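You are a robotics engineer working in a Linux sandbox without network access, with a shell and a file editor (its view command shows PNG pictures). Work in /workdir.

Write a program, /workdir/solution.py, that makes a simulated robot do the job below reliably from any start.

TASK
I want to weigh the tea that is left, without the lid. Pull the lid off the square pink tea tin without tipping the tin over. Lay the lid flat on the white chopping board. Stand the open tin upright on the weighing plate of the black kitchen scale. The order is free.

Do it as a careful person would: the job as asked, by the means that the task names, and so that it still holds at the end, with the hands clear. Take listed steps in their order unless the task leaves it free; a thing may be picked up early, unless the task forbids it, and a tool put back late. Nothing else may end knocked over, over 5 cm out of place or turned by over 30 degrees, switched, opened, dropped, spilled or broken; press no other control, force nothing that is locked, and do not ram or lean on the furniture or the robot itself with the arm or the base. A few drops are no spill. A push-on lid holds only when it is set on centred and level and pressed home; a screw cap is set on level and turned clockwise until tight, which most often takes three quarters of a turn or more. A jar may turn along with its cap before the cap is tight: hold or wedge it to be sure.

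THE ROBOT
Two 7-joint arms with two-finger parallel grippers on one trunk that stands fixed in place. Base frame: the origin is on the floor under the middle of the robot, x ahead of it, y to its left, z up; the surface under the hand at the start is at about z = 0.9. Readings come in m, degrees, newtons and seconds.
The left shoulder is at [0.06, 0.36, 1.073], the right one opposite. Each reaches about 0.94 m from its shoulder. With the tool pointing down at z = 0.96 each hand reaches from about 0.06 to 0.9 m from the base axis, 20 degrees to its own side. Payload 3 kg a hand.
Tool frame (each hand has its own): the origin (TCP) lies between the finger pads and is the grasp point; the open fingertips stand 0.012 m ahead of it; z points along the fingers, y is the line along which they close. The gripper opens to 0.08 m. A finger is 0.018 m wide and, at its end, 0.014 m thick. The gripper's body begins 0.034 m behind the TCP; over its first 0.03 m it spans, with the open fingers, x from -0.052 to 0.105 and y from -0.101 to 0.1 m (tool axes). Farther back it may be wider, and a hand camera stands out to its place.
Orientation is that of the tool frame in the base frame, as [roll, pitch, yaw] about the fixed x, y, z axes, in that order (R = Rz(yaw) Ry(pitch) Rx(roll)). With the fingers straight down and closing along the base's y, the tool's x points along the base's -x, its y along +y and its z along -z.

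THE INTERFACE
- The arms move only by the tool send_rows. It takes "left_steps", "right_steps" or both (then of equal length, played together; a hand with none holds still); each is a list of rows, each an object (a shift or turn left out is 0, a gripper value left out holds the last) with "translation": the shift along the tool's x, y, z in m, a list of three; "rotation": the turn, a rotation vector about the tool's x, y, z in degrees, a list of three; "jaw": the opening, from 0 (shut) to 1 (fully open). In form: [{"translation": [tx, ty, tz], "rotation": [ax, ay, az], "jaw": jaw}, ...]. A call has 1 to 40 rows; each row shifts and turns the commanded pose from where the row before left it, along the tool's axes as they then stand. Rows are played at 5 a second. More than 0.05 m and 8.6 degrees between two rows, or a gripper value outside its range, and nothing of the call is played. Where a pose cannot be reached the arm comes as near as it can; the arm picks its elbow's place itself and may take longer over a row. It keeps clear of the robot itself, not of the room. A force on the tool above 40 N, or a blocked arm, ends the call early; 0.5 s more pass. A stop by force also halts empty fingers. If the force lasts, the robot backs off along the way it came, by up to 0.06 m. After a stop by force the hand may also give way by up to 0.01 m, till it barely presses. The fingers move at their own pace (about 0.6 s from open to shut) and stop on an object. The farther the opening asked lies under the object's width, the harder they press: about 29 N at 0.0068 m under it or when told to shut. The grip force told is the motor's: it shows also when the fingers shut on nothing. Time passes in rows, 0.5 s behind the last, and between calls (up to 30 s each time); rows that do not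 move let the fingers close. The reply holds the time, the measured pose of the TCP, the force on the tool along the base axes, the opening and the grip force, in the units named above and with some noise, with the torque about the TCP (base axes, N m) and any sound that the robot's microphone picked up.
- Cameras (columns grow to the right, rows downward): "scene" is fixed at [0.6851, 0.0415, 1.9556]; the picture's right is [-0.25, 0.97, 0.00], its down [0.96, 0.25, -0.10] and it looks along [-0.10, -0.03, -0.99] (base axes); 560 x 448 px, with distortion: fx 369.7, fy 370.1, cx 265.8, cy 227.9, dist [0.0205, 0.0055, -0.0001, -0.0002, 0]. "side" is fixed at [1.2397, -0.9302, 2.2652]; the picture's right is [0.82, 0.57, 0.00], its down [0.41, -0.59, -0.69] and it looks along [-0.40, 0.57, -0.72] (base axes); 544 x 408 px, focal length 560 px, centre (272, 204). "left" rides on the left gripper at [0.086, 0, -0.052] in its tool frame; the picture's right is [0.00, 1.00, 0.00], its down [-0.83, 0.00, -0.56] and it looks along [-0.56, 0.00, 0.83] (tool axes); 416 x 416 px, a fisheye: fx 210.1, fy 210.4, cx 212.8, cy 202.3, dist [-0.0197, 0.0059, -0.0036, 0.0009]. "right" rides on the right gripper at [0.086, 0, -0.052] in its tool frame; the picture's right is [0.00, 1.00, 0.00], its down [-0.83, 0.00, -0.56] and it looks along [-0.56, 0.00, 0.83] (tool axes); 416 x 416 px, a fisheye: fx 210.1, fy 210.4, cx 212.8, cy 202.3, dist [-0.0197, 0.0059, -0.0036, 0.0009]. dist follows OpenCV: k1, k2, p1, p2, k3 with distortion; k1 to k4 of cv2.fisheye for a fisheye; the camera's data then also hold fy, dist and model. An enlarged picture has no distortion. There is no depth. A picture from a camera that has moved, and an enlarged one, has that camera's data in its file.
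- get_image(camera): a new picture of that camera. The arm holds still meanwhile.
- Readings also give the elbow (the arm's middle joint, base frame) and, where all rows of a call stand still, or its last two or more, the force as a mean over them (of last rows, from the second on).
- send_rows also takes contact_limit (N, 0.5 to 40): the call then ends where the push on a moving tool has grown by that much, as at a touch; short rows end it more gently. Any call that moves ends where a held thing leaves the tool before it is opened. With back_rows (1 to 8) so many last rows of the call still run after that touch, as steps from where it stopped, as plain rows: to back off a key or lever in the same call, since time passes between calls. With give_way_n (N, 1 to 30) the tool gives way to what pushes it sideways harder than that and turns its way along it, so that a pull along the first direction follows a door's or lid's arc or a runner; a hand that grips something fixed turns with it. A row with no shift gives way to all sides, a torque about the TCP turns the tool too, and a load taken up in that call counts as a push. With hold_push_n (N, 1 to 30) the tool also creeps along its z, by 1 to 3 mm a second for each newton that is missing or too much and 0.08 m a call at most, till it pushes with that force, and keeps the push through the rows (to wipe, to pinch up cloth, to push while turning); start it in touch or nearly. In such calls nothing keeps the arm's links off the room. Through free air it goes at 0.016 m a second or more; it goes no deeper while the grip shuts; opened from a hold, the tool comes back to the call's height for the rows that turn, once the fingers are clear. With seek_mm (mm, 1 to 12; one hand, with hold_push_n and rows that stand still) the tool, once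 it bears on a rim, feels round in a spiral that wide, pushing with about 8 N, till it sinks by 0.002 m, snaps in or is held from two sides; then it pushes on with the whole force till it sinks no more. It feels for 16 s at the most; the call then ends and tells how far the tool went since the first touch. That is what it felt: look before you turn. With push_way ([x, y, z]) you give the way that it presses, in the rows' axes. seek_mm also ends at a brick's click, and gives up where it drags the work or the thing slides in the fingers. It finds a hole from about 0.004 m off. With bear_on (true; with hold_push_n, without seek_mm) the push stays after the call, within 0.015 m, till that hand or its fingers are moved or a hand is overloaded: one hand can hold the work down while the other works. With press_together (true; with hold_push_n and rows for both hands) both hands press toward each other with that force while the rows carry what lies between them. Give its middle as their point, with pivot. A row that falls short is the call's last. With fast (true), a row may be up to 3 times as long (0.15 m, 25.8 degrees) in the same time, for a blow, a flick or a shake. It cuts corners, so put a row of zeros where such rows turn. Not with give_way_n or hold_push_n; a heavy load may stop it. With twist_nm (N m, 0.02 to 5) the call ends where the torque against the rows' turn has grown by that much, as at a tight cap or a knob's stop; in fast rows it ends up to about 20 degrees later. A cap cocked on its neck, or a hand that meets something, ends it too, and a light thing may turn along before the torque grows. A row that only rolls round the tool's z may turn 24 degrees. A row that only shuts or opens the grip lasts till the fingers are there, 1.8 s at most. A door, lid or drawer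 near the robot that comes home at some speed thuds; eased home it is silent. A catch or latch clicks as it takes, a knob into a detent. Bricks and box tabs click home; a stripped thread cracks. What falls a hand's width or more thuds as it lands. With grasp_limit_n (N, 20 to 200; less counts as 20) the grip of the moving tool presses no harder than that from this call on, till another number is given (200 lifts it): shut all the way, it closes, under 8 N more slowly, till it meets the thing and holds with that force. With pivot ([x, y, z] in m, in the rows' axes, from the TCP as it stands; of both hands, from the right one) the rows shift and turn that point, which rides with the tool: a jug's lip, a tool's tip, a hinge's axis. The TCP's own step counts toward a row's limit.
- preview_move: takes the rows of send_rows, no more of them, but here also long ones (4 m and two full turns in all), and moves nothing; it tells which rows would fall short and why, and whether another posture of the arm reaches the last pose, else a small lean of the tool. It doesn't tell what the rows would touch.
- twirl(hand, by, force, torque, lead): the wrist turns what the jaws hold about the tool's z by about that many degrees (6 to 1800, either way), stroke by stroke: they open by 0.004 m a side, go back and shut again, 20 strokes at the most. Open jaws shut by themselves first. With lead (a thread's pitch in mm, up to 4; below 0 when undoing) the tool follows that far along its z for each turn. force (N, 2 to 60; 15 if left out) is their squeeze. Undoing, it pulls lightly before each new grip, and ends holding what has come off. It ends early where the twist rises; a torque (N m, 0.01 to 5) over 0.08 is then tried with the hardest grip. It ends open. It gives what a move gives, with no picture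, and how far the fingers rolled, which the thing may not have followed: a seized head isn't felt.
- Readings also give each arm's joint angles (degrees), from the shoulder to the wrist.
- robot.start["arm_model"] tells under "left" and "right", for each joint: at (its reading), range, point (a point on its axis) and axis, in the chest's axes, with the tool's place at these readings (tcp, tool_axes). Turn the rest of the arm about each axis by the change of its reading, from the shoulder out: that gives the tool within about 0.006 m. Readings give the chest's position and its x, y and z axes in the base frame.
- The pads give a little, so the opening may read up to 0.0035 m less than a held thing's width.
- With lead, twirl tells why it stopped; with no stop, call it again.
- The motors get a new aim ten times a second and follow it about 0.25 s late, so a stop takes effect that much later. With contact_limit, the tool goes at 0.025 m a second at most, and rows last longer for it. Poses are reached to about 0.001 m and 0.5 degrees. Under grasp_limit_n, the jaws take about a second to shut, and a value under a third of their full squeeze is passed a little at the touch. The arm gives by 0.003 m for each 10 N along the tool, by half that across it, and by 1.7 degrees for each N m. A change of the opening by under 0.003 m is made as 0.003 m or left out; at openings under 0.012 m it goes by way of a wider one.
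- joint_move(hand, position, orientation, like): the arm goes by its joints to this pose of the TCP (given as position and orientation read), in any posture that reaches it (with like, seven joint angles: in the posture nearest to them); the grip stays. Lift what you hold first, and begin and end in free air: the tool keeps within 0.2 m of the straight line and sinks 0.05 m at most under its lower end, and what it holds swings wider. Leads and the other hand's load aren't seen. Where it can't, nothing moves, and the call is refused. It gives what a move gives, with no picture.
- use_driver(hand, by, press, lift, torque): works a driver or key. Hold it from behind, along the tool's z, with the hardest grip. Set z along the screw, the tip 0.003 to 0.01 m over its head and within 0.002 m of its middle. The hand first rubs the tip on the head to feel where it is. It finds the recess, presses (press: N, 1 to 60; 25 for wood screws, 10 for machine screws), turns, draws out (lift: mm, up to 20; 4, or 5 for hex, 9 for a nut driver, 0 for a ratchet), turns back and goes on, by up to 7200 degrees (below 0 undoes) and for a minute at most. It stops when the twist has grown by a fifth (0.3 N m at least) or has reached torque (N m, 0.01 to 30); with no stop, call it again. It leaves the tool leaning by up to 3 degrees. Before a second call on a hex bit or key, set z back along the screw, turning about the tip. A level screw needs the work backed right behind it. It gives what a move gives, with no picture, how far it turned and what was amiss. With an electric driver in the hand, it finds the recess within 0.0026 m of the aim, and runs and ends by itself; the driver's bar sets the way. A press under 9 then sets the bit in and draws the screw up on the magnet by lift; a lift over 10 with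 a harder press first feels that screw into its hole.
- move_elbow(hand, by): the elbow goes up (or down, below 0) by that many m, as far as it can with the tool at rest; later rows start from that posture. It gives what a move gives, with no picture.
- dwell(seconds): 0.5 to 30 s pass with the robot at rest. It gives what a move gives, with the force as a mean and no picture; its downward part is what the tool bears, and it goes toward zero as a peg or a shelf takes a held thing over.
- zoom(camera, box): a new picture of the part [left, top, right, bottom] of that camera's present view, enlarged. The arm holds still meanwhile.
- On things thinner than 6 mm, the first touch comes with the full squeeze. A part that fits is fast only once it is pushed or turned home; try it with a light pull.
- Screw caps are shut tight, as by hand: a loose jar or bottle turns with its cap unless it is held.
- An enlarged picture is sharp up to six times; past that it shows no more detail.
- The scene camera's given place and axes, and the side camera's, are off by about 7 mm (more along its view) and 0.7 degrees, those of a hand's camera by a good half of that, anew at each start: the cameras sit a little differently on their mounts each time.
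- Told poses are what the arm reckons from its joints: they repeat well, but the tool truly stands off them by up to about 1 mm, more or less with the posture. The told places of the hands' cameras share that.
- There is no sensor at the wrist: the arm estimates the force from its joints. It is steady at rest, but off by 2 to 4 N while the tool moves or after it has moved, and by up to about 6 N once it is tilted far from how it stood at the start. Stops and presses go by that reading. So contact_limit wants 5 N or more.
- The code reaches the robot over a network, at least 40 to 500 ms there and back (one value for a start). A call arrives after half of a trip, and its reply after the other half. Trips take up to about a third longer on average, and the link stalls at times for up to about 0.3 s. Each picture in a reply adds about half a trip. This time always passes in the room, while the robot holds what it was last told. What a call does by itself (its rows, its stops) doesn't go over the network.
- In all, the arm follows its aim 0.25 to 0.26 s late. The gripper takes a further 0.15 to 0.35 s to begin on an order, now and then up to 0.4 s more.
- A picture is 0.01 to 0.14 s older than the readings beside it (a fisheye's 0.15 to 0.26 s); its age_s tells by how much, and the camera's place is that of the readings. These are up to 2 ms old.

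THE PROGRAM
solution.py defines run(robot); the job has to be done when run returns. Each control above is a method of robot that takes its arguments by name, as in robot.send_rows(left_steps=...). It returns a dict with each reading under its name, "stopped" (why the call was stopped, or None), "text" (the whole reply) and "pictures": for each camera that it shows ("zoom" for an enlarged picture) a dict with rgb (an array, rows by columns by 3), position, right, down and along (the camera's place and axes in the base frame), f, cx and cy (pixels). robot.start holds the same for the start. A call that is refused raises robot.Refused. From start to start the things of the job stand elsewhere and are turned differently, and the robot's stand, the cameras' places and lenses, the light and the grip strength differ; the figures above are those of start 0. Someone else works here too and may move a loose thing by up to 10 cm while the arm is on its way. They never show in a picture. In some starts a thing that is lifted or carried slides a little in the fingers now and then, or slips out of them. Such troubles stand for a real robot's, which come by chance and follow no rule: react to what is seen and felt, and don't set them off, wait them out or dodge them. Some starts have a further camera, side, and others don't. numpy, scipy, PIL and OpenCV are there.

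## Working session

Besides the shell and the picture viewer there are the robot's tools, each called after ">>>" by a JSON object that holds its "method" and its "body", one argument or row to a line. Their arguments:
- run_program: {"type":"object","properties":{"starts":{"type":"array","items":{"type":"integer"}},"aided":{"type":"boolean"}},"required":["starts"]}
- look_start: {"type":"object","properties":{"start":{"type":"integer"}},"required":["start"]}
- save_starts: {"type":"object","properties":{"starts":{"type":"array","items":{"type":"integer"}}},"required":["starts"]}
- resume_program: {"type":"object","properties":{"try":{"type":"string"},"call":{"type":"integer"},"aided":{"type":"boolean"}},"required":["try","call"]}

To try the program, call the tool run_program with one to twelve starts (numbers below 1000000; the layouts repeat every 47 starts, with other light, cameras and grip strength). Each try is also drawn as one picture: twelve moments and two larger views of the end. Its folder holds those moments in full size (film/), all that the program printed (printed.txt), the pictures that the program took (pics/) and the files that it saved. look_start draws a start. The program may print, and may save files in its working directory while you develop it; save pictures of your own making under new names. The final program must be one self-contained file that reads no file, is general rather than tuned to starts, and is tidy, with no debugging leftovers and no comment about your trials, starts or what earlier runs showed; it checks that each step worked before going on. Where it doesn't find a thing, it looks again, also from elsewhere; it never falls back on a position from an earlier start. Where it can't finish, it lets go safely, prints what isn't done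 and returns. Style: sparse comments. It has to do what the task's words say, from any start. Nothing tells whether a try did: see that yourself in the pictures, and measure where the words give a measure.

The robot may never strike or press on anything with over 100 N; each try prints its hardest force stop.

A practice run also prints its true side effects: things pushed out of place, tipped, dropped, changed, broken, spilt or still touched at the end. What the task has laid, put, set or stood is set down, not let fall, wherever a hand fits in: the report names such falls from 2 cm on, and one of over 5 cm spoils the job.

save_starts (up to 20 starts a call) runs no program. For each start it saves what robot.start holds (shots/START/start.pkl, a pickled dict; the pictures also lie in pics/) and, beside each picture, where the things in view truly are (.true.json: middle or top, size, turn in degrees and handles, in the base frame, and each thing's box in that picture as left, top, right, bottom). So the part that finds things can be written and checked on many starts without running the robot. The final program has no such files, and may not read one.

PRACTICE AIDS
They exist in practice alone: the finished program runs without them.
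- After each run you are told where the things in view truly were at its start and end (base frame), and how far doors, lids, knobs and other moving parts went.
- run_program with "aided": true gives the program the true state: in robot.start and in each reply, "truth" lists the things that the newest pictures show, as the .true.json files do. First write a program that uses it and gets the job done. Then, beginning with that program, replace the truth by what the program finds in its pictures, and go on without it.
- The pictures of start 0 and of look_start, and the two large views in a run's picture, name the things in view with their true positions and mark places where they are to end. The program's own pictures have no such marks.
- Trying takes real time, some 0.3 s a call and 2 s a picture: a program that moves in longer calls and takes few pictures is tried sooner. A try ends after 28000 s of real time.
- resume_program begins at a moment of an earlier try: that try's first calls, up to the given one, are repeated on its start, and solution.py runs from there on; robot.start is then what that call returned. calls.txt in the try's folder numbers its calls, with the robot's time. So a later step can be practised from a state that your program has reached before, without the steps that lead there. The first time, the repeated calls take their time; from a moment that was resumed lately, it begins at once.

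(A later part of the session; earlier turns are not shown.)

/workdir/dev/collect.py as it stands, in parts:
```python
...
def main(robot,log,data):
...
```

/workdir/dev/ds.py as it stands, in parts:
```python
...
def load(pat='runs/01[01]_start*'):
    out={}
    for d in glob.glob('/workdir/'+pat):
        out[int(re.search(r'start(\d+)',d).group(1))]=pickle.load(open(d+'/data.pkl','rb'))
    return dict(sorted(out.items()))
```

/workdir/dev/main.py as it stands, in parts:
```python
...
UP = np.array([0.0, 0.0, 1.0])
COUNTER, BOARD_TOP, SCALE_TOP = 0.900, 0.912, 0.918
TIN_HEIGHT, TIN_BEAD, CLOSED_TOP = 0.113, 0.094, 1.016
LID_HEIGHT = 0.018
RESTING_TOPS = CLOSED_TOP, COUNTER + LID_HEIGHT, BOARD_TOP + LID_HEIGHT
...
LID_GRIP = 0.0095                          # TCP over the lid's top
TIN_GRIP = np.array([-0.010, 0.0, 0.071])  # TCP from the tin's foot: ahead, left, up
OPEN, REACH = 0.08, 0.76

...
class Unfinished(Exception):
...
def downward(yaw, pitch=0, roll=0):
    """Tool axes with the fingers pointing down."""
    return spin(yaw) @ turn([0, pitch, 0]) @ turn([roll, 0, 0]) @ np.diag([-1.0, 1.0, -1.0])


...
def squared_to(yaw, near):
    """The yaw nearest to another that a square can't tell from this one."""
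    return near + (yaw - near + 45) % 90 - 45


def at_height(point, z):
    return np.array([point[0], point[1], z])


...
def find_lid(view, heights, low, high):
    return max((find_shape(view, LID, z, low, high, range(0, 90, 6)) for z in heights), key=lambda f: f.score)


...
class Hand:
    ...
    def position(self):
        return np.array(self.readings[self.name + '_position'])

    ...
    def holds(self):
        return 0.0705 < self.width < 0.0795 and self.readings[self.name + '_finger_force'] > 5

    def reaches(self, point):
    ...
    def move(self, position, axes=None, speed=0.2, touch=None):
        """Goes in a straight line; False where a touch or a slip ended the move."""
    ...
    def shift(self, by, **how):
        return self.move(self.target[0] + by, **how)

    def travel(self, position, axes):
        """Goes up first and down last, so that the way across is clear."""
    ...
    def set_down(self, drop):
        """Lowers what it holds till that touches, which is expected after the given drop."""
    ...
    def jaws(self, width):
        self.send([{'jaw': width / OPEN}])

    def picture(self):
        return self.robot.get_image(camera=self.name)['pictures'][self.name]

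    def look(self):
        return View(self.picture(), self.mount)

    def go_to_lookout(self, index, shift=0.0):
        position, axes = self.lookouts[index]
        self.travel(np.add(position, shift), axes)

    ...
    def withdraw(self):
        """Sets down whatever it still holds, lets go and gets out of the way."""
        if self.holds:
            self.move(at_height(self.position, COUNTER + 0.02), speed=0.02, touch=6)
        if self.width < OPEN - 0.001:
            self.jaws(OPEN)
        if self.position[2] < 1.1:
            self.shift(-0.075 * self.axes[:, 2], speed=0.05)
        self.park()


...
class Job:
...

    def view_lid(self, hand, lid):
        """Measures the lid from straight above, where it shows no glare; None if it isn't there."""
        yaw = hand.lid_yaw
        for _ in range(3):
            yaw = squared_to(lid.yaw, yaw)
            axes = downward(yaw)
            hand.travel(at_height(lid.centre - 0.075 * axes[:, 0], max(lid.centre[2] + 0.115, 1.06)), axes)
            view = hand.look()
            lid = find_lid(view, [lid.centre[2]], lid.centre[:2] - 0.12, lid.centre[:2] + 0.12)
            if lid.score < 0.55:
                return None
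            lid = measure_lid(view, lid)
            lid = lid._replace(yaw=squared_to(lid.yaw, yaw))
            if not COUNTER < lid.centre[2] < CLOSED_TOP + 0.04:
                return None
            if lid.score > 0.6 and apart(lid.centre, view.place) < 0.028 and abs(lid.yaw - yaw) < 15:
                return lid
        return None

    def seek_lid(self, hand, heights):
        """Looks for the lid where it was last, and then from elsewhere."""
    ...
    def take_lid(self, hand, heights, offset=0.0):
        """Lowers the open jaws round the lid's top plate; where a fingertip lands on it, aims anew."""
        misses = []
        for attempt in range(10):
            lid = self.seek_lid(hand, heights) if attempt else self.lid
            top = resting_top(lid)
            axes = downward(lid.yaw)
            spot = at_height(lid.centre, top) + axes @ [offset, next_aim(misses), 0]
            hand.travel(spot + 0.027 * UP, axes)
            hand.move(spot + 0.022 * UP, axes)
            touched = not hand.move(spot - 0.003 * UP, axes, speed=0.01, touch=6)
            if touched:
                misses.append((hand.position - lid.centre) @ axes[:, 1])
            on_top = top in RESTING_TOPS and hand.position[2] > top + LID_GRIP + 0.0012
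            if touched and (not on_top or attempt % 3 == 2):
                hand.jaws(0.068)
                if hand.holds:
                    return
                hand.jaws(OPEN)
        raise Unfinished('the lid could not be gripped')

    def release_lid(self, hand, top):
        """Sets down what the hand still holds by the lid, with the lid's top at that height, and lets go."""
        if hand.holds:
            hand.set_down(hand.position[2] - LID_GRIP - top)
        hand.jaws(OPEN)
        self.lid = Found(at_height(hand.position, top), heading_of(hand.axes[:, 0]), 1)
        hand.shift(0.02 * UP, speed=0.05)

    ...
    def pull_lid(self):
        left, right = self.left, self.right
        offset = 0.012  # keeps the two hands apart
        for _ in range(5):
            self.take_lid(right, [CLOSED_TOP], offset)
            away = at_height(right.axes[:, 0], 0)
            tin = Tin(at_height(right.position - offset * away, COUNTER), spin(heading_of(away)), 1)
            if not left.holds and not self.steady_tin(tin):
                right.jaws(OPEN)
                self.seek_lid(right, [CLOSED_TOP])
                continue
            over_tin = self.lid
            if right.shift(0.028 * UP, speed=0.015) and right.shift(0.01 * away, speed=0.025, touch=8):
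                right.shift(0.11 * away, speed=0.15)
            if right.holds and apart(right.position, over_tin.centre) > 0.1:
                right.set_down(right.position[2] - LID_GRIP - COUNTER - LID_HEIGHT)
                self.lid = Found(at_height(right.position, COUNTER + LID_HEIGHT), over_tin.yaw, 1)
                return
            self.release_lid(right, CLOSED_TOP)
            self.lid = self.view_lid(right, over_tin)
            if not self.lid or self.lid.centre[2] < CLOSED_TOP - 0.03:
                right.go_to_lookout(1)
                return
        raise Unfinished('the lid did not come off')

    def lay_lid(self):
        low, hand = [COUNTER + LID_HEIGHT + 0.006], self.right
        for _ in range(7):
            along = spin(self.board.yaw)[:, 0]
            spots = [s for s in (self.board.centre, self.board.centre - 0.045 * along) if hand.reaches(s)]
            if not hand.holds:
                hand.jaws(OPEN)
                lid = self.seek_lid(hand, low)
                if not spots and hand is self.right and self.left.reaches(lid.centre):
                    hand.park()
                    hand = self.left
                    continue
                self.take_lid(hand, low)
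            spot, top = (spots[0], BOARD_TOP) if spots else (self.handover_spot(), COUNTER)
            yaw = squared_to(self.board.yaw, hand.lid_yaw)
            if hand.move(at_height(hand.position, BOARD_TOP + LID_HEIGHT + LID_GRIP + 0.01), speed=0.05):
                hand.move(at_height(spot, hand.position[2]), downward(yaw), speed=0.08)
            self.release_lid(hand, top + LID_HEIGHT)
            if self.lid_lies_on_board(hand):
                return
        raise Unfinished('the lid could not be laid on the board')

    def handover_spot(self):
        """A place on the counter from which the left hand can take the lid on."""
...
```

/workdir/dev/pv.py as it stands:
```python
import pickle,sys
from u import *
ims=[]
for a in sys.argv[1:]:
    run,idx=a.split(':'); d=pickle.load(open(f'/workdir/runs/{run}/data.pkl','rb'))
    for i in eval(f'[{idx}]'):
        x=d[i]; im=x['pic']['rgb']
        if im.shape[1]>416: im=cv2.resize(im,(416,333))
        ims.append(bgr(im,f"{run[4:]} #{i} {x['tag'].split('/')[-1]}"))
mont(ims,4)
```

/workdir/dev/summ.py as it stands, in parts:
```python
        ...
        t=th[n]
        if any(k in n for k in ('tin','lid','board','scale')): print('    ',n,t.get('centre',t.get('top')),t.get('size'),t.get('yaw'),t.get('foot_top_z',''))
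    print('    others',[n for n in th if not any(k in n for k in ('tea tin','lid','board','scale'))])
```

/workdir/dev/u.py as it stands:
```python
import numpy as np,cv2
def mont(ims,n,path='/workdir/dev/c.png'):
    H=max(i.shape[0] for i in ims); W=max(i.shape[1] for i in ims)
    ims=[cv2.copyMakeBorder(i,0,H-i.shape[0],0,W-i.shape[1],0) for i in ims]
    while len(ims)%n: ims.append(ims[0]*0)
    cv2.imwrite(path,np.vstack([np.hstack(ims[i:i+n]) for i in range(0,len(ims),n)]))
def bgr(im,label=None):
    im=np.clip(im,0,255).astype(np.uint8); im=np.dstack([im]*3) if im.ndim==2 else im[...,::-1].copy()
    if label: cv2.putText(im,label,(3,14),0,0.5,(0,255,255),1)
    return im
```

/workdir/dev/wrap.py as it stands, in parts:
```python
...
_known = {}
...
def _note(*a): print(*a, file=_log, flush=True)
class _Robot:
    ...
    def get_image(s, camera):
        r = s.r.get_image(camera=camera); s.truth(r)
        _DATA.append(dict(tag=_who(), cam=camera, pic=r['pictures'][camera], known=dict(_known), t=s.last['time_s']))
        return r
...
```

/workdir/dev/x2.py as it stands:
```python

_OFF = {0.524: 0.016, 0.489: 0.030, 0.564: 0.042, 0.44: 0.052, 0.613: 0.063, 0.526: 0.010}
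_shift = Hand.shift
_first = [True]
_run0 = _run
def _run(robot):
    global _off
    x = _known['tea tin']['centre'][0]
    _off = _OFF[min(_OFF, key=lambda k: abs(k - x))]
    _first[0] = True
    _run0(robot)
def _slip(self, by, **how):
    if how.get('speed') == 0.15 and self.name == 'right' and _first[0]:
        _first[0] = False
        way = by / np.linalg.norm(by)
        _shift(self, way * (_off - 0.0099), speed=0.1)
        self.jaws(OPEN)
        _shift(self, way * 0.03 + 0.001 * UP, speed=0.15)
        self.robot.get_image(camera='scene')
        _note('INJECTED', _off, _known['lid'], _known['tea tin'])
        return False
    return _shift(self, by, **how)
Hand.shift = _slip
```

```bash
cd /workdir; for s in 47 66 49; do echo == $s; grep -A28 INJECTED runs/016_start$s/log.txt | sed -E "s/'size': \[[^]]*\], //g; s/'box': \[[^]]*\]//g; s/'foot_top_z'/z/g" | cut -c1-210 | head -$([ $s = 49 ] && echo 9 || echo 24); done; for s in 51 56 62; do grep INJECTED runs/016_start$s/log.txt | cut -c1-130; done
```

```text
== 47
INJECTED 0.016 {'name': 'lid', 'centre': [0.584, -0.211, 1.013], 'yaw': 92.0, 'tilt': 24, z: [0.988, 1.038]} {'name': 'tea tin', 'centre': [0.584, -0.189, 0.956], 'yaw': 90.0, 'tilt': 0, z: [0.9, 1.013]}
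85.9 open_tin/pull_lid/release_lid r J[0.5843, -0.2477, 1.0539] w0.08 lid[-36.6, 0.2, 41.0]t24  
87.5 open_tin/pull_lid/release_lid r [0.584, -0.248, 1.0738] w0.08  
88.7 open_tin/pull_lid/view_lid r [0.5839, -0.2479, 1.0999] w0.08  
90.5 open_tin/pull_lid/view_lid r [0.5838, -0.1135, 1.132] w0.08  
    find_lid #15 [0.5864, -0.2113, 1.0167] yaw0.0 s0.95 err[2.4, -0.3, -5.3]
    measure_lid #15 [0.5871, -0.2136, 0.9981] yaw1.9 s0.69 err[3.1, -2.6, -23.9]
92.3 open_tin/pull_lid/take_lid r [0.5875, -0.2263, 1.1] w0.08  
93.7 open_tin/pull_lid/take_lid r [0.5878, -0.2257, 1.028] w0.08 lid[-15.8, 3.2, 11.0]t24  
94.9 open_tin/pull_lid/take_lid r [0.5872, -0.2264, 1.0262] w0.08 lid[-17.6, 4.4, 6.3]t27  
96.2 open_tin/pull_lid/take_lid r [0.5874, -0.2266, 1.0267] w0.08 lid[-16.8, 5.8, 4.8]t30 touch 
97.4 open_tin/pull_lid/take_lid r J[0.5885, -0.226, 1.0287] w0.0694 lid[-16.3, 8.9, 6.7]t31  
99.4 open_tin/pull_lid/take_lid r J[0.5884, -0.2263, 1.0292] w0.08 lid[-9.5, 2.9, 17.2]t26  
100.8 take_lid/seek_lid/view_lid r [0.5876, -0.225, 1.0981] w0.08  
102.4 take_lid/seek_lid/view_lid r [0.5845, -0.1379, 1.1119] w0.08  
    find_lid #16 [0.5814, -0.2173, 0.9981] yaw6.0 s0.79 err[-4.6, -0.3, -21.9]
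    measure_lid #16 [0.5842, -0.218, 1.0065] yaw9.0 s0.49 err[-1.8, -1.0, -13.5]
103.8 take_lid/seek_lid/view_lid r [0.5722, -0.1441, 1.1209] w0.08  
    find_lid #17 [0.5865, -0.2137, 1.0065] yaw12.0 s0.86 err[0.5, 3.3, -13.5]
    measure_lid #17 [0.5871, -0.2158, 1.0142] yaw4.9 s0.63 err[1.1, 1.2, -5.8]
105.6 open_tin/pull_lid/take_lid r [0.5893, -0.2275, 1.0996] w0.08  
107.0 open_tin/pull_lid/take_lid r [0.5889, -0.2276, 1.0425] w0.08 lid[-9.7, 2.1, 31.5]t26  
108.2 open_tin/pull_lid/take_lid r [0.5894, -0.2272, 1.0379] w0.08 lid[-9.4, 2.6, 26.9]t26  
110.5 open_tin/pull_lid/take_lid r [0.59, -0.2275, 1.0277] w0.08 lid[-9.9, 3.2, 14.6]t29 touch 
== 66
INJECTED 0.01 {'name': 'lid', 'centre': [0.566, -0.203, 1.015], 'yaw': -1.0, 'tilt': 19, z: [0.992, 1.037]} {'name': 'tea tin', 'centre': [0.567, -0.189, 0.956], 'yaw': 0.0, 'tilt': 0, z: [0.9, 1.013]}
148.7 open_tin/pull_lid/release_lid r J[0.5655, -0.2424, 1.0546] w0.0802 lid[-39.3, -0.8, 39.7]t19  
150.3 open_tin/pull_lid/release_lid r [0.5656, -0.2425, 1.0745] w0.0802  
151.5 open_tin/pull_lid/view_lid r [0.5658, -0.2424, 1.1] w0.0802  
153.2 open_tin/pull_lid/view_lid r [0.5634, -0.1151, 1.1294] w0.0802  
    find_lid #19 [0.5627, -0.2019, 1.0146] yaw0.0 s0.97 err[-3.3, 1.1, -9.4]
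    measure_lid #19 [0.5641, -0.2017, 1.0169] yaw-0.9 s0.54 err[-1.9, 1.3, -7.1]
154.6 open_tin/pull_lid/view_lid r [0.5649, -0.1263, 1.1318] w0.0802  
    find_lid #20 [0.5643, -0.2034, 1.0169] yaw0.0 s0.98 err[-1.7, -0.4, -7.1]
    measure_lid #20 [0.5638, -0.202, 1.0188] yaw-0.8 s0.54 err[-2.2, 1.0, -5.2]
155.9 open_tin/pull_lid/view_lid r [0.5652, -0.1272, 1.1336] w0.0802  
    find_lid #21 [0.5641, -0.2037, 1.0188] yaw0.0 s0.98 err[-1.9, -0.7, -5.2]
    measure_lid #21 [0.5634, -0.2019, 1.0196] yaw-0.2 s0.56 err[-2.6, 1.1, -4.4]
158.3 open_tin/pull_lid r [0.5206, -0.3009, 1.1999] w0.0802  
    fit_tin #22 [0.567, -0.183, 0.899] lean3 s0.61 err[-0.1, 2.4, -0.9]
    fit_tin #22 [0.573, -0.174, 0.908] lean24 s0.69 err[5.8, -8.2, 3.6]
160.3 stand_tin/carry_tin l [0.5668, -0.1803, 0.9707] w0.0733 tea tin[-13.7, -0.2, 9.7]t0 touch 
161.7 stand_tin/let_go_of_tin l J[0.5668, -0.1803, 0.9707] w0.0802 tea tin[-14.7, -0.2, 9.7]t0  
164.2 stand_tin/let_go_of_tin l [0.5662, -0.1048, 0.9707] w0.0802  
166.3 stand_tin/see_tin l [0.5658, -0.0547, 1.0509] w0.0802  
    fit_tin #24 [0.569, -0.195, 0.909] lean6 s0.57 err[0.3, 1.3, 9.2]
170.4 stand_tin/retake_tin/face_tin l [0.5614, -0.0974, 0.9797] w0.0802  
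    fit_tin #25 [0.57, -0.194, 0.908] lean6 s0.66 err[1.4, 1.6, 8.3]
174.5 stand_tin/retake_tin/grip_tin l [0.5665, -0.1771, 0.9795] w0.0802 tea tin[-23.5, 0.8, 12.9]t0  
== 49
INJECTED 0.03 {'name': 'lid', 'centre': [0.332, -0.525, 0.009], 'yaw': 9.0, 'tilt': 180, z: [0.0, 0.018]} {'name': 'tea tin', 'centre': [0.489, -0.191, 0.957], 'yaw': -90.0, 'tilt': 0, z: [0.9, 1.013]}
85.5 open_tin/pull_lid/release_lid r J[0.4874, -0.2617, 1.0537] w0.0801  
87.1 open_tin/pull_lid/release_lid r [0.4872, -0.2618, 1.0736] w0.0801  
88.4 open_tin/pull_lid/view_lid r [0.4874, -0.2615, 1.0997] w0.0801  
90.2 open_tin/pull_lid/view_lid r [0.4876, -0.1145, 1.1323] w0.0801  
    find_lid #13 [0.5622, -0.2054, 1.0166] yaw84.0 s0.26 err[230.2, 319.6, 998.6]
92.8 open_tin/pull_lid r [0.5196, -0.3008, 1.2001] w0.0801  
    fit_tin #14 [0.488, -0.192, 0.9] lean1 s0.91 err[-0.9, -1.3, -0.6]
    fit_tin #14 [0.486, -0.193, 0.9] lean1 s0.91 err[-1.2, -1.7, -0.5]
INJECTED 0.042 {'name': 'lid', 'centre': [0.587, -0.344, 0.909], 'size': [0.082, 0.082, 0.018], 'yaw': -174.0, 'tilt': 180, 'foot_
INJECTED 0.052 {'name': 'lid', 'centre': [0.482, -0.356, 0.909], 'size': [0.082, 0.082, 0.018], 'yaw': 164.0, 'tilt': 180, 'foot_t
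INJECTED 0.063 {'name': 'lid', 'centre': [0.583, -0.322, 0.909], 'size': [0.082, 0.082, 0.018], 'yaw': -158.0, 'tilt': 180, 'foot_
```

```bash
cd /workdir; for s in 51 56 62; do grep -E "measure_lid|find_lid" runs/016_start$s/log.txt | tail -n +5 | head -7 | cut -c1-110;  grep -E "lay_lid/take_lid.*touch" runs/016_start$s/log.txt | head -2; done; python3 - <<'E'
import pickle
for s in (51,56,62):
    d=pickle.load(open(f'/workdir/runs/016_start{s}/data.pkl','rb'))
    print(s,[i for i,x in enumerate(d) if 'view_lid' in x['tag']][:6])
E
```

```text
    measure_lid #9 [0.5693, -0.1895, 1.0157] yaw-0.7 s0.89 err[0.3, 0.5, -0.3]
    find_lid #12 [0.5736, -0.3052, 1.0157] yaw12.0 s0.23 err[-13.4, 38.8, 97.7]
    find_lid #36 [0.5863, -0.3377, 0.924] yaw6.0 s0.84 err[-0.7, 6.3, 6.0]
    find_lid #37 [0.5865, -0.3435, 0.924] yaw6.0 s0.99 err[-0.5, 0.5, 6.0]
    measure_lid #37 [0.5872, -0.3436, 0.9245] yaw6.1 s1.00 err[0.2, 0.4, 6.5]
    find_lid #38 [0.5875, -0.3454, 0.9245] yaw6.0 s0.99 err[0.5, -1.4, 6.5]
    measure_lid #38 [0.5874, -0.3442, 0.9244] yaw6.0 s1.00 err[0.4, -0.2, 6.4]
175.2 lay_lid/take_lid r [0.5873, -0.3434, 0.9304] w0.0801 lid[0.6, 0.4, 21.4]t180 touch 
188.4 lay_lid/take_lid r [0.5863, -0.3444, 0.9302] w0.0801 lid[-0.3, -0.7, 21.2]t180 touch 
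    measure_lid #9 [0.5238, -0.1893, 1.0166] yaw0.2 s1.00 err[-1.2, -2.3, 0.6]
    find_lid #12 [0.594, -0.217, 1.0166] yaw72.0 s0.24 err[112.0, 139.0, 98.6]
    find_lid #36 [0.4823, -0.3497, 0.924] yaw72.0 s0.70 err[0.3, 6.3, 6.0]
    find_lid #37 [0.4805, -0.3575, 0.924] yaw72.0 s0.99 err[-1.5, -1.5, 6.0]
    measure_lid #37 [0.4807, -0.3572, 0.9243] yaw73.7 s1.00 err[-1.3, -1.2, 6.3]
    find_lid #38 [0.481, -0.357, 0.9243] yaw72.0 s0.99 err[-1.0, -1.0, 6.3]
    measure_lid #38 [0.4803, -0.3577, 0.9236] yaw74.0 s1.00 err[-1.7, -1.7, 5.6]
199.7 lay_lid/take_lid r [0.4811, -0.3566, 0.9298] w0.0799 lid[-0.9, -0.7, 20.8]t180 touch 
214.8 lay_lid/take_lid r [0.4801, -0.3577, 0.9295] w0.0799 lid[-2.1, -1.2, 20.5]t180 touch 
    measure_lid #9 [0.5769, -0.19, 1.0161] yaw0.3 s0.97 err[-0.1, -1.0, 0.1]
    find_lid #12 [0.5751, -0.2938, 1.0161] yaw30.0 s0.29 err[-7.9, 28.2, 98.1]
    find_lid #43 [0.5823, -0.3217, 0.924] yaw24.0 s0.98 err[-0.7, 0.3, 6.0]
    find_lid #44 [0.5825, -0.3255, 0.924] yaw24.0 s0.99 err[-0.5, -3.5, 6.0]
    measure_lid #44 [0.5827, -0.3241, 0.9242] yaw22.0 s1.00 err[-0.3, -2.1, 6.2]
    find_lid #45 [0.583, -0.3259, 0.9242] yaw24.0 s0.99 err[-0.0, -3.9, 6.2]
    measure_lid #45 [0.5825, -0.3245, 0.9243] yaw21.9 s1.00 err[-0.5, -2.5, 6.3]
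207.4 lay_lid/take_lid r [0.5838, -0.3242, 0.9305] w0.0799 lid[-2.4, -0.0, 21.5]t180 touch 
220.7 lay_lid/take_lid r [0.582, -0.3244, 0.9304] w0.0799 lid[-1.9, -1.8, 21.4]t180 touch 
51 [8, 9, 12, 37, 38, 39]
56 [8, 9, 12, 37, 38, 39]
62 [8, 9, 12, 44, 45, 46]
```

```bash
cd /workdir; python3 dev/pv.py 016_start51:37 016_start56:37 016_start62:44 015_start19:42 016_start47:15 016_start66:19 016_start51:12 016_start51:9
```

```text
(no output)
```

View /workdir/dev/c.png

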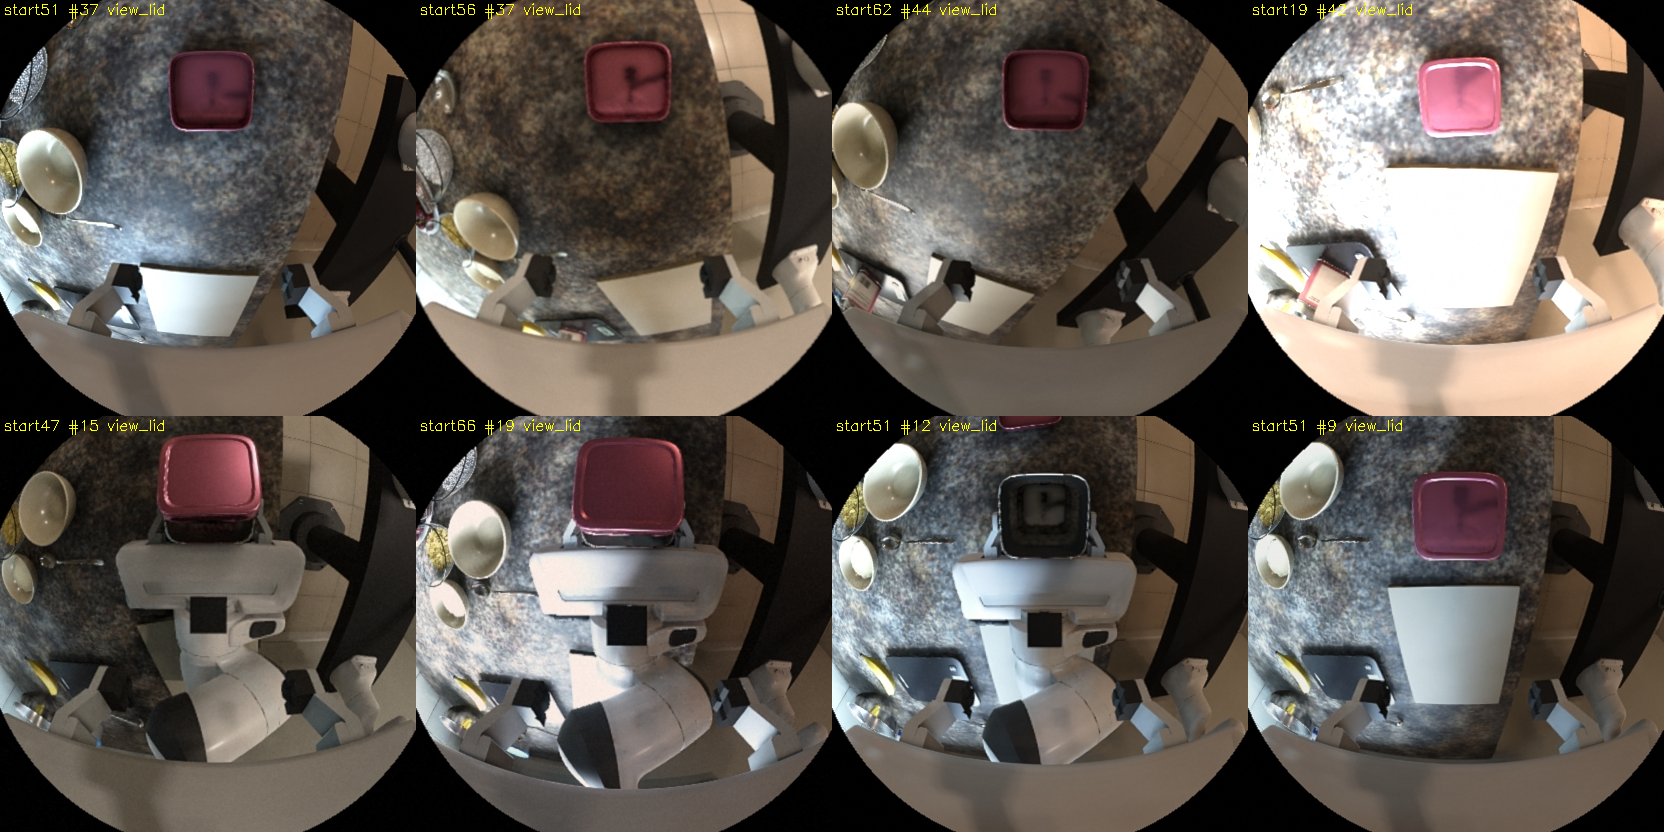

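```bash
cd /workdir; python3 - <<'E'
s=open('dev/main.py').read()
def rep(a,b):
    global s
    assert s.count(a)==1,(s.count(a),a)
    s=s.replace(a,b)
def between(a,b,new):
    global s
    i=s.index(a); j=s.index(b,i) if b else len(s)
    s=s[:i]+new+s[j:]
rep("OPEN, REACH = 0.08, 0.76","OPEN, NARROW, SPREAD = 0.08, 0.03, 0.07    # jaw openings; the last two for gripping from inside\nREACH = 0.76")
rep('''        return 0.0705 < self.width < 0.0795 and self.readings[self.name + '_finger_force'] > 5
''','''        stopped_short = 0.0705 < self.width < 0.0795 or NARROW + 0.005 < self.width < SPREAD - 0.01
        return stopped_short and abs(self.readings[self.name + '_finger_force']) > 5
''')
rep('''    def picture(self):''','''    def let_go(self):
        self.jaws(NARROW if self.holds and self.width < SPREAD else OPEN)

    def picture(self):''')
rep('''        if self.width < OPEN - 0.001:
            self.jaws(OPEN)
''','''        self.let_go()
''')
rep('''            hand.set_down(hand.position[2] - LID_GRIP - top)
        hand.jaws(OPEN)
''','''            hand.set_down(hand.position[2] - LID_GRIP - top)
        hand.let_go()
''')
between('    def view_lid(self','            if lid.score < 0.55:','''    def spot_lid(self, hand, centre, yaw, heights):
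        """Looks for the lid from straight above a place, where it shows no glare."""
        axes = downward(yaw)
        hand.travel(at_height(centre - 0.075 * axes[:, 0], max(centre[2] + 0.115, 1.06)), axes)
        view = hand.look()
        return view, find_lid(view, heights, centre[:2] - 0.12, centre[:2] + 0.12)

    def view_lid(self, hand, lid):
        """Measures the lid closely; None if it isn't there."""
        yaw = hand.lid_yaw
        for _ in range(3):
            yaw = squared_to(lid.yaw, yaw)
            view, lid = self.spot_lid(hand, lid.centre, yaw, [lid.centre[2]])
''')
rep('''            axes = downward(lid.yaw)
            spot = at_height(lid.centre, top)''','''            if top not in RESTING_TOPS and top < CLOSED_TOP - 0.05 and self.reach_into_lid(hand, lid):
                return
            axes = downward(lid.yaw)
            spot = at_height(lid.centre, top)''')
rep('''    def release_lid(self, hand, top):''','''    def reach_into_lid(self, hand, lid):
        """Spreads the fingers inside a lid that lies open side up; False where they meet its top instead."""
        hand.jaws(NARROW)
        hand.travel(lid.centre + 0.03 * UP, downward(lid.yaw))
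        hand.move(lid.centre - 0.02 * UP, speed=0.015, touch=6)
        if hand.position[2] < lid.centre[2]:
            hand.jaws(SPREAD)
            if hand.holds:
                return True
        hand.move(lid.centre + 0.03 * UP)
        hand.jaws(OPEN)
        return False

    def release_lid(self, hand, top):''')
between('            over_tin = self.lid','    def lay_lid(self):','''            over_tin = self.lid
            if self.lift_lid_aside(away):
                right.set_down(right.position[2] - LID_GRIP - COUNTER - LID_HEIGHT)
                self.lid = over_tin._replace(centre=at_height(right.position, COUNTER + LID_HEIGHT))
                return
            self.release_lid(right, CLOSED_TOP)
            _, self.lid = self.spot_lid(right, over_tin.centre, over_tin.yaw, CLOSED_TOP + np.array([0.005, 0.028]))
            if self.lid.score < 0.6:
                self.lid = None
                right.go_to_lookout(1)
                return
            if (self.lid.centre - over_tin.centre) @ away > 0.006:
                self.nudge_lid(over_tin, away)
            self.seek_lid(right, [CLOSED_TOP])
        raise Unfinished('the lid did not come off')

    def lift_lid_aside(self, away):
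        """Pulls the lid up and takes it clear of the tin; False if it slipped or is still caught."""
        hand = self.right
        start = hand.position
        if not hand.shift(0.028 * UP, speed=0.015):
            return False
        if 'pop' not in hand.readings['text'] and not hand.shift(0.01 * away, speed=0.025, touch=8):
            return False
        return hand.move(at_height(start + 0.12 * away, hand.position[2]), speed=0.24) and hand.holds

    def nudge_lid(self, seat, away):
        """Pushes a lid that hangs askew on the rim back over the tin."""
        hand, tip = self.right, at_height(seat.centre, CLOSED_TOP - 0.012)
        hand.jaws(0)
        hand.travel(tip + 0.1 * away, downward(seat.yaw, -20))
        hand.move(tip + 0.052 * away, speed=0.015, touch=6)
        hand.shift(0.02 * away, speed=0.05)
        hand.move(tip + 0.08 * away + 0.1 * UP, downward(seat.yaw))
        hand.jaws(OPEN)

''')
open('dev/main.py','w').write(s)
x=open('dev/x2.py').read()
x=x.replace("_OFF = {0.524: 0.016, 0.489: 0.030, 0.564: 0.042, 0.44: 0.052, 0.613: 0.063, 0.526: 0.010}","_OFF = {0.524: 0.016, 0.564: 0.042, 0.44: 0.0, 0.526: 0.008}")
i=x.index('def _slip')
x=x[:i]+'''_move = Hand.move
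def _slip(self, position, axes=None, speed=0.2, touch=None):
    if speed == 0.24 and _first[0]:
        _first[0] = False
        way = position - self.position; way /= np.linalg.norm(way)
        self.shift(way * _off, speed=0.1)
        self.jaws(OPEN)
        self.shift(way * 0.03 + 0.001 * UP, speed=0.15)
        self.robot.get_image(camera='scene')
        _note('INJECTED', _off, _known['lid']['centre'], _known['lid']['tilt'], _known['tea tin']['centre'])
        return False
    return _move(self, position, axes, speed, touch)
Hand.move = _slip
'''
open('dev/x2.py','w').write(x)
E
cat dev/main.py dev/wrap.py dev/x2.py > solution.py; python3 -c "import ast;ast.parse(open('solution.py').read())"
```

```text
(no output)
```

>>> {"method": "run_program", "body": {
  "starts": [47,51,56,66],
  "aided": true
}}

```text
start 47: the program ran to its end; ended at 222 s after 139 calls; force stops 0; side effects: none; picture: runs/017_start47/film.png
truly, at the start (base frame, m): tea tin middle [0.524, -0.225, 0.956], turned 109.0 degrees; lid middle [0.524, -0.225, 1.007], turned 109.0 degrees; chopping board top [0.584, 0.138, 0.912], turned -79.0 degrees; kitchen scale pan top [0.908, 0.201, 0.918], turned -86.0 degrees; chopping board middle [0.584, 0.138, 0.906], turned -79.0 degrees; kitchen scale tare button middle [0.808, 0.139, 0.919], slid to -0.0 (shut 0.0, open 0.002); spoon middle [0.782, -0.465, 0.909], turned 85.0 degrees; kitchen scale middle [0.89, 0.2, 0.909], turned -86.0 degrees; deep china bowl middle [0.818, -0.212, 0.926], turned -90.0 degrees; glass sugar bowl middle [0.87, -0.338, 0.926], turned -90.0 degrees; teaspoon middle [0.818, -0.115, 0.907], turned -10.0 degrees; fluted glass bowl middle [0.909, -0.443, 0.928], turned -90.0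 degrees; ladle middle [0.88, 0.365, 0.93], turned -2.0 degrees
truly, at the end (base frame, m): tea tin middle [0.91, 0.197, 0.974], turned 140.0 degrees; lid middle [0.581, 0.149, 0.921], turned 103.0 degrees; chopping board top [0.584, 0.138, 0.912], turned -79.0 degrees; kitchen scale pan top [0.908, 0.201, 0.918], turned -86.0 degrees; spoon middle [0.782, -0.465, 0.909], turned 85.0 degrees
truly, parts that move: kitchen scale tare button slides from 0 (shut) to 2 (open) mm: -0 at the start, -0 to -0 on the way, -0 at the end; top counter drawer slides from 0 (shut) to 475 (open) mm: 0 at the start, 0 to 0 on the way, 0 at the end; baking cupboard door turns from 0 (shut) to 108 (open) degrees: 0 at the start, 0 to 0 on the way, 0 at the end
Done: the open tin stands on the scale and the lid lies on the board.

start 51: the program ran to its end; ended at 231 s after 143 calls; force stops 0; side effects: tea tin/cap is still touched; picture: runs/017_start51/film.png
truly, at the start (base frame, m): tea tin middle [0.564, -0.144, 0.956], turned -169.0 degrees; lid middle [0.564, -0.144, 1.007], turned -169.0 degrees; chopping board top [0.58, 0.07, 0.912], turned -90.0 degrees; kitchen scale pan top [0.858, 0.151, 0.918], turned -86.0 degrees; chopping board middle [0.58, 0.07, 0.906], turned -90.0 degrees; kitchen scale tare button middle [0.758, 0.089, 0.919], slid to -0.0 (shut 0.0, open 0.002); deep china bowl middle [0.768, -0.262, 0.926], turned -90.0 degrees; kitchen scale middle [0.84, 0.15, 0.909], turned -86.0 degrees; teaspoon middle [0.768, -0.165, 0.907], turned -10.0 degrees; spoon middle [0.732, -0.515, 0.909], turned 85.0 degrees; glass sugar bowl middle [0.82, -0.389, 0.926], turned -90.0 degrees
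truly, at the end (base frame, m): tea tin middle [0.86, 0.148, 0.974], turned -130.0 degrees; lid middle [0.498, -0.432, 1.244], turned 90.0 degrees; chopping board top [0.58, 0.07, 0.912], turned -90.0 degrees; kitchen scale pan top [0.858, 0.151, 0.918], turned -86.0 degrees; spoon middle [0.732, -0.515, 0.909], turned 85.0 degrees
truly, parts that move: kitchen scale tare button slides from 0 (shut) to 2 (open) mm: -0 at the start, -0 to -0 on the way, -0 at the end; top counter drawer slides from 0 (shut) to 475 (open) mm: 0 at the start, 0 to 0 on the way, 0 at the end
Not done: laying the lid on the board; the lid was not found.

start 56: the program ran to its end; ended at 341 s after 195 calls; force stops 0; side effects: none; picture: runs/017_start56/film.png
truly, at the start (base frame, m): tea tin middle [0.44, -0.16, 0.956], turned 154.0 degrees; lid middle [0.44, -0.16, 1.007], turned 154.0 degrees; chopping board top [0.53, 0.07, 0.912], turned -90.0 degrees; kitchen scale pan top [0.808, 0.151, 0.918], turned -86.0 degrees; chopping board middle [0.53, 0.07, 0.906], turned -90.0 degrees; kitchen scale tare button middle [0.708, 0.089, 0.919], slid to -0.0 (shut 0.0, open 0.002); kitchen scale middle [0.79, 0.15, 0.909], turned -86.0 degrees; deep china bowl middle [0.718, -0.262, 0.926], turned -90.0 degrees; ladle middle [0.78, 0.315, 0.93], turned -2.0 degrees; teaspoon middle [0.718, -0.165, 0.907], turned -10.0 degrees; glass sugar bowl middle [0.77, -0.389, 0.926], turned -90.0 degrees
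truly, at the end (base frame, m): tea tin middle [0.81, 0.149, 0.974], turned -130.0 degrees; lid middle [0.531, 0.071, 0.921], turned 180.0 degrees; chopping board top [0.53, 0.07, 0.912], turned -90.0 degrees; kitchen scale pan top [0.808, 0.151, 0.918], turned -86.0 degrees; spoon middle [0.682, -0.515, 0.909], turned 85.0 degrees; glass sugar bowl middle [0.77, -0.389, 0.926], turned -90.0 degrees; deep china bowl middle [0.718, -0.262, 0.926], turned -90.0 degrees
truly, parts that move: kitchen scale tare button slides from 0 (shut) to 2 (open) mm: -0 at the start, -0 to -0 on the way, -0 at the end; top counter drawer slides from 0 (shut) to 475 (open) mm: 0 at the start, 0 to 0 on the way, 0 at the end
Done: the open tin stands on the scale and the lid lies on the board.

start 66: the program ran to its end; ended at 305 s after 204 calls; force stops 0; side effects: none; picture: runs/017_start66/film.png
truly, at the start (base frame, m): tea tin middle [0.526, -0.116, 0.956], turned -30.0 degrees; lid middle [0.526, -0.116, 1.007], turned -30.0 degrees; chopping board top [0.59, 0.218, 0.912], turned -98.0 degrees; kitchen scale pan top [0.858, 0.251, 0.918], turned -86.0 degrees; chopping board middle [0.59, 0.218, 0.906], turned -98.0 degrees; deep china bowl middle [0.768, -0.162, 0.926], turned -90.0 degrees; kitchen scale tare button middle [0.758, 0.189, 0.919], slid to -0.0 (shut 0.0, open 0.002); spoon middle [0.732, -0.415, 0.909], turned 85.0 degrees; glass sugar bowl middle [0.82, -0.289, 0.926], turned -90.0 degrees; kitchen scale middle [0.84, 0.25, 0.909], turned -86.0 degrees; teaspoon middle [0.768, -0.065, 0.907], turned -10.0 degrees; saffron box lid middle [0.897, -0.249, 0.93], turned -92.0 degrees; fluted glass bowl middle [0.859, -0.394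, 0.928], turned -90.0 degrees; saffron box middle [0.896, -0.248, 0.925], turned -92.0 degrees; smoked glass bowl middle [0.889, -0.159, 0.926], turned -90.0 degrees
truly, at the end (base frame, m): tea tin middle [0.855, 0.242, 0.974], turned 50.0 degrees; lid middle [0.585, 0.184, 0.921], turned -9.0 degrees; chopping board top [0.59, 0.218, 0.912], turned -98.0 degrees; kitchen scale pan top [0.858, 0.251, 0.918], turned -86.0 degrees; chopping board middle [0.59, 0.218, 0.906], turned -98.0 degrees; spoon middle [0.732, -0.415, 0.909], turned 85.0 degrees
truly, parts that move: kitchen scale tare button slides from 0 (shut) to 2 (open) mm: -0 at the start, -0 to -0 on the way, -0 at the end; second counter drawer slides from 0 (shut) to 475 (open) mm: 0 at the start, 0 to 0 on the way, 0 at the end
Done: the open tin stands on the scale and the lid lies on the board.
```

```bash
cd /workdir; for s in 47 66 56; do echo == $s; sed -n '/INJECTED/,/stand_tin/p' runs/017_start$s/log.txt | grep -E "INJ|find_|measure|touch|J\[|nudge" | sed 's/open_tin\///' | cut -c1-135 | head -22; done; echo; grep -A14 -m1 reach_into runs/017_start51/log.txt | cut -c1-150
```

```text
== 47
INJECTED 0.016 [0.584, -0.212, 1.013] 24 [0.584, -0.19, 0.956]
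84.9 pull_lid/release_lid r J[0.5843, -0.2485, 1.0538] w0.08 lid[-36.6, 0.3, 40.7]t24  
    find_lid #15 [0.5842, -0.21, 1.021] yaw0.0 s0.95 err[0.2, 2.0, -1.0]
91.3 pull_lid/nudge_lid r J[0.5841, -0.1153, 1.1316] w0.0  
93.2 pull_lid/nudge_lid r [0.5843, -0.2904, 1.0999] w0.0  
94.8 pull_lid/nudge_lid r [0.5835, -0.2898, 1.0034] w0.0  
98.7 pull_lid/nudge_lid r [0.5839, -0.2427, 1.004] w0.0 lid[-51.5, 0.1, 12.7]t1  
100.0 pull_lid/nudge_lid r [0.5835, -0.2627, 1.0038] w0.0  
101.6 pull_lid/nudge_lid r [0.584, -0.2694, 1.1045] w0.0  
103.2 pull_lid/nudge_lid r J[0.5841, -0.2694, 1.1044] w0.08  
    find_lid #16 [0.5844, -0.1917, 1.021] yaw0.0 s0.99 err[0.4, -1.7, 4.0]
    measure_lid #16 [0.5837, -0.1901, 1.0174] yaw0.1 s1.00 err[-0.3, -0.1, 0.4]
111.8 pull_lid/take_lid r [0.5842, -0.202, 1.0267] w0.08 lid[-12.0, 0.2, 18.7]t0 touch ['heard: snap']
112.8 pull_lid/take_lid r J[0.5842, -0.202, 1.0267] w0.0769 lid[-12.0, 0.2, 18.7]t0  
122.0 pull_lid r [0.5845, -0.3219, 0.927] w0.0769 lid[-11.9, -0.5, 18.0]t0 touch 
== 66
INJECTED 0.008 [0.567, -0.201, 1.017] 18 [0.565, -0.189, 0.956]
117.3 pull_lid/release_lid r J[0.5653, -0.2395, 1.0545] w0.0802 lid[-38.7, -1.6, 37.3]t18  
    find_lid #16 [0.5641, -0.1989, 1.021] yaw0.0 s0.98 err[-2.9, 2.1, -5.0]
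123.5 pull_lid/nudge_lid r J[0.5632, -0.1139, 1.1319] w0.0  
125.5 pull_lid/nudge_lid r [0.5643, -0.2893, 1.0999] w0.0  
127.0 pull_lid/nudge_lid r [0.5638, -0.2893, 1.0032] w0.0  
131.1 pull_lid/nudge_lid r [0.5638, -0.2402, 1.0048] w0.0 lid[-49.5, -0.1, 13.7]t0  
132.5 pull_lid/nudge_lid r [0.5638, -0.2607, 1.0045] w0.0  
134.1 pull_lid/nudge_lid r [0.564, -0.2686, 1.1041] w0.0  
135.4 pull_lid/nudge_lid r J[0.564, -0.2687, 1.1042] w0.0802  
    find_lid #17 [0.5624, -0.1906, 1.021] yaw0.0 s0.99 err[-1.6, -1.6, 4.0]
    measure_lid #17 [0.5621, -0.189, 1.0175] yaw-0.6 s0.89 err[-1.9, -0.0, 0.5]
143.7 pull_lid/take_lid r [0.5628, -0.2009, 1.0282] w0.0802 lid[-12.0, -0.9, 17.2]t5 touch 
    find_lid #18 [0.5624, -0.1888, 1.0175] yaw0.0 s0.99 err[-1.6, 0.2, 0.5]
    measure_lid #18 [0.5617, -0.1887, 1.0176] yaw0.9 s0.94 err[-2.3, 0.3, 0.6]
153.2 pull_lid/take_lid r [0.5623, -0.2006, 1.0287] w0.0802 lid[-11.5, -2.6, 18.8]t5 touch 
    find_lid #19 [0.562, -0.1885, 1.0176] yaw0.0 s0.99 err[-2.0, 0.5, 0.6]
    measure_lid #19 [0.5619, -0.1886, 1.0174] yaw1.5 s0.97 err[-2.1, 0.4, 0.4]
162.7 pull_lid/take_lid r [0.562, -0.2005, 1.0288] w0.0802 lid[-11.4, -3.1, 18.8]t3 touch 
163.9 pull_lid/take_lid r J[0.5605, -0.2007, 1.029] w0.0688 lid[-11.6, -4.6, 20.0]t1  
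165.0 pull_lid/take_lid r J[0.5602, -0.2006, 1.0285] w0.0794 lid[-11.5, -5.0, 19.5]t3  
    find_lid #20 [0.5622, -0.1883, 1.0174] yaw0.0 s0.99 err[-2.8, 0.7, 0.4]
== 56
INJECTED 0.0 [0.53, -0.189, 1.008] 0 [0.53, -0.189, 0.956]
175.9 pull_lid/release_lid r J[0.5301, -0.2322, 1.054] w0.0799  
    find_lid #19 [0.5284, -0.1923, 1.021] yaw0.0 s0.99 err[-1.6, -3.3, 4.0]
    find_lid #20 [0.5286, -0.192, 1.021] yaw0.0 s0.99 err[-1.4, -3.0, 4.0]
    measure_lid #20 [0.5286, -0.1907, 1.0173] yaw0.3 s1.00 err[-1.4, -1.7, 0.3]
191.1 pull_lid/take_lid r [0.5293, -0.2023, 1.0265] w0.0799 lid[-13.3, -0.9, 18.5]t0 touch 
192.5 pull_lid/take_lid r J[0.5293, -0.2023, 1.0265] w0.077 lid[-13.3, 0.2, 18.5]t0  
204.0 pull_lid r [0.5305, -0.3227, 0.927] w0.077 lid[-13.7, -0.6, 18.0]t0 touch 

188.9 lay_lid/take_lid/reach_into_lid r J[0.5716, -0.2548, 1.0598] w0.0305  
190.4 lay_lid/take_lid/reach_into_lid r [0.565, -0.3287, 1.0596] w0.0305  
192.0 lay_lid/take_lid/reach_into_lid r [0.5644, -0.3284, 0.9539] w0.0305 lid[0.7, -0.5, 44.9]t180  
195.8 lay_lid/take_lid/reach_into_lid r [0.5648, -0.3287, 0.9153] w0.0302 lid[0.3, 0.8, 6.3]t180 touch 
201.4 lay_lid/take_lid/reach_into_lid r J[0.5648, -0.3287, 0.9157] w0.049 lid[1.3, -0.2, 6.7]t180  
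202.7 lay_lid/take_lid/reach_into_lid r [0.5652, -0.3285, 0.9547] w0.0493 lid[1.5, 0.2, 6.7]t180  
208.4 lay_lid/take_lid/reach_into_lid r J[0.5652, -0.3285, 0.9546] w0.0493 lid[1.5, 0.2, 6.6]t180  
209.6 lay_lid/take_lid r [0.565, -0.3295, 0.9545] w0.0493 lid[1.5, -0.1, 6.5]t180  
210.9 lay_lid/take_lid r [0.5646, -0.3284, 0.946] w0.0493 lid[0.6, -0.5, 7.0]t179  
214.1 lay_lid/take_lid r [0.5654, -0.3284, 0.9212] w0.0493 lid[0.6, 0.3, 6.2]t179  
215.9 seek_lid/view_lid/spot_lid r [0.5648, -0.3289, 1.0598] w0.0493 lid[1.1, -0.3, 6.8]t179  
217.4 seek_lid/view_lid/spot_lid r [0.568, -0.2534, 1.0596] w0.0493 lid[0.6, -0.0, 6.6]t180  
    find_lid #39 [0.4931, -0.3726, 0.9243] yaw0.0 s0.22 err[-74.9, -117.6, -137.7]
219.1 seek_lid/guesses/views r [0.5679, -0.2535, 1.1007] w0.0493 lid[1.5, -0.1, 6.7]t180  
221.1 seek_lid/guesses/views r [0.5403, -0.2002, 1.2505] w0.0493 lid[0.9, 0.3, 6.4]t170  
```

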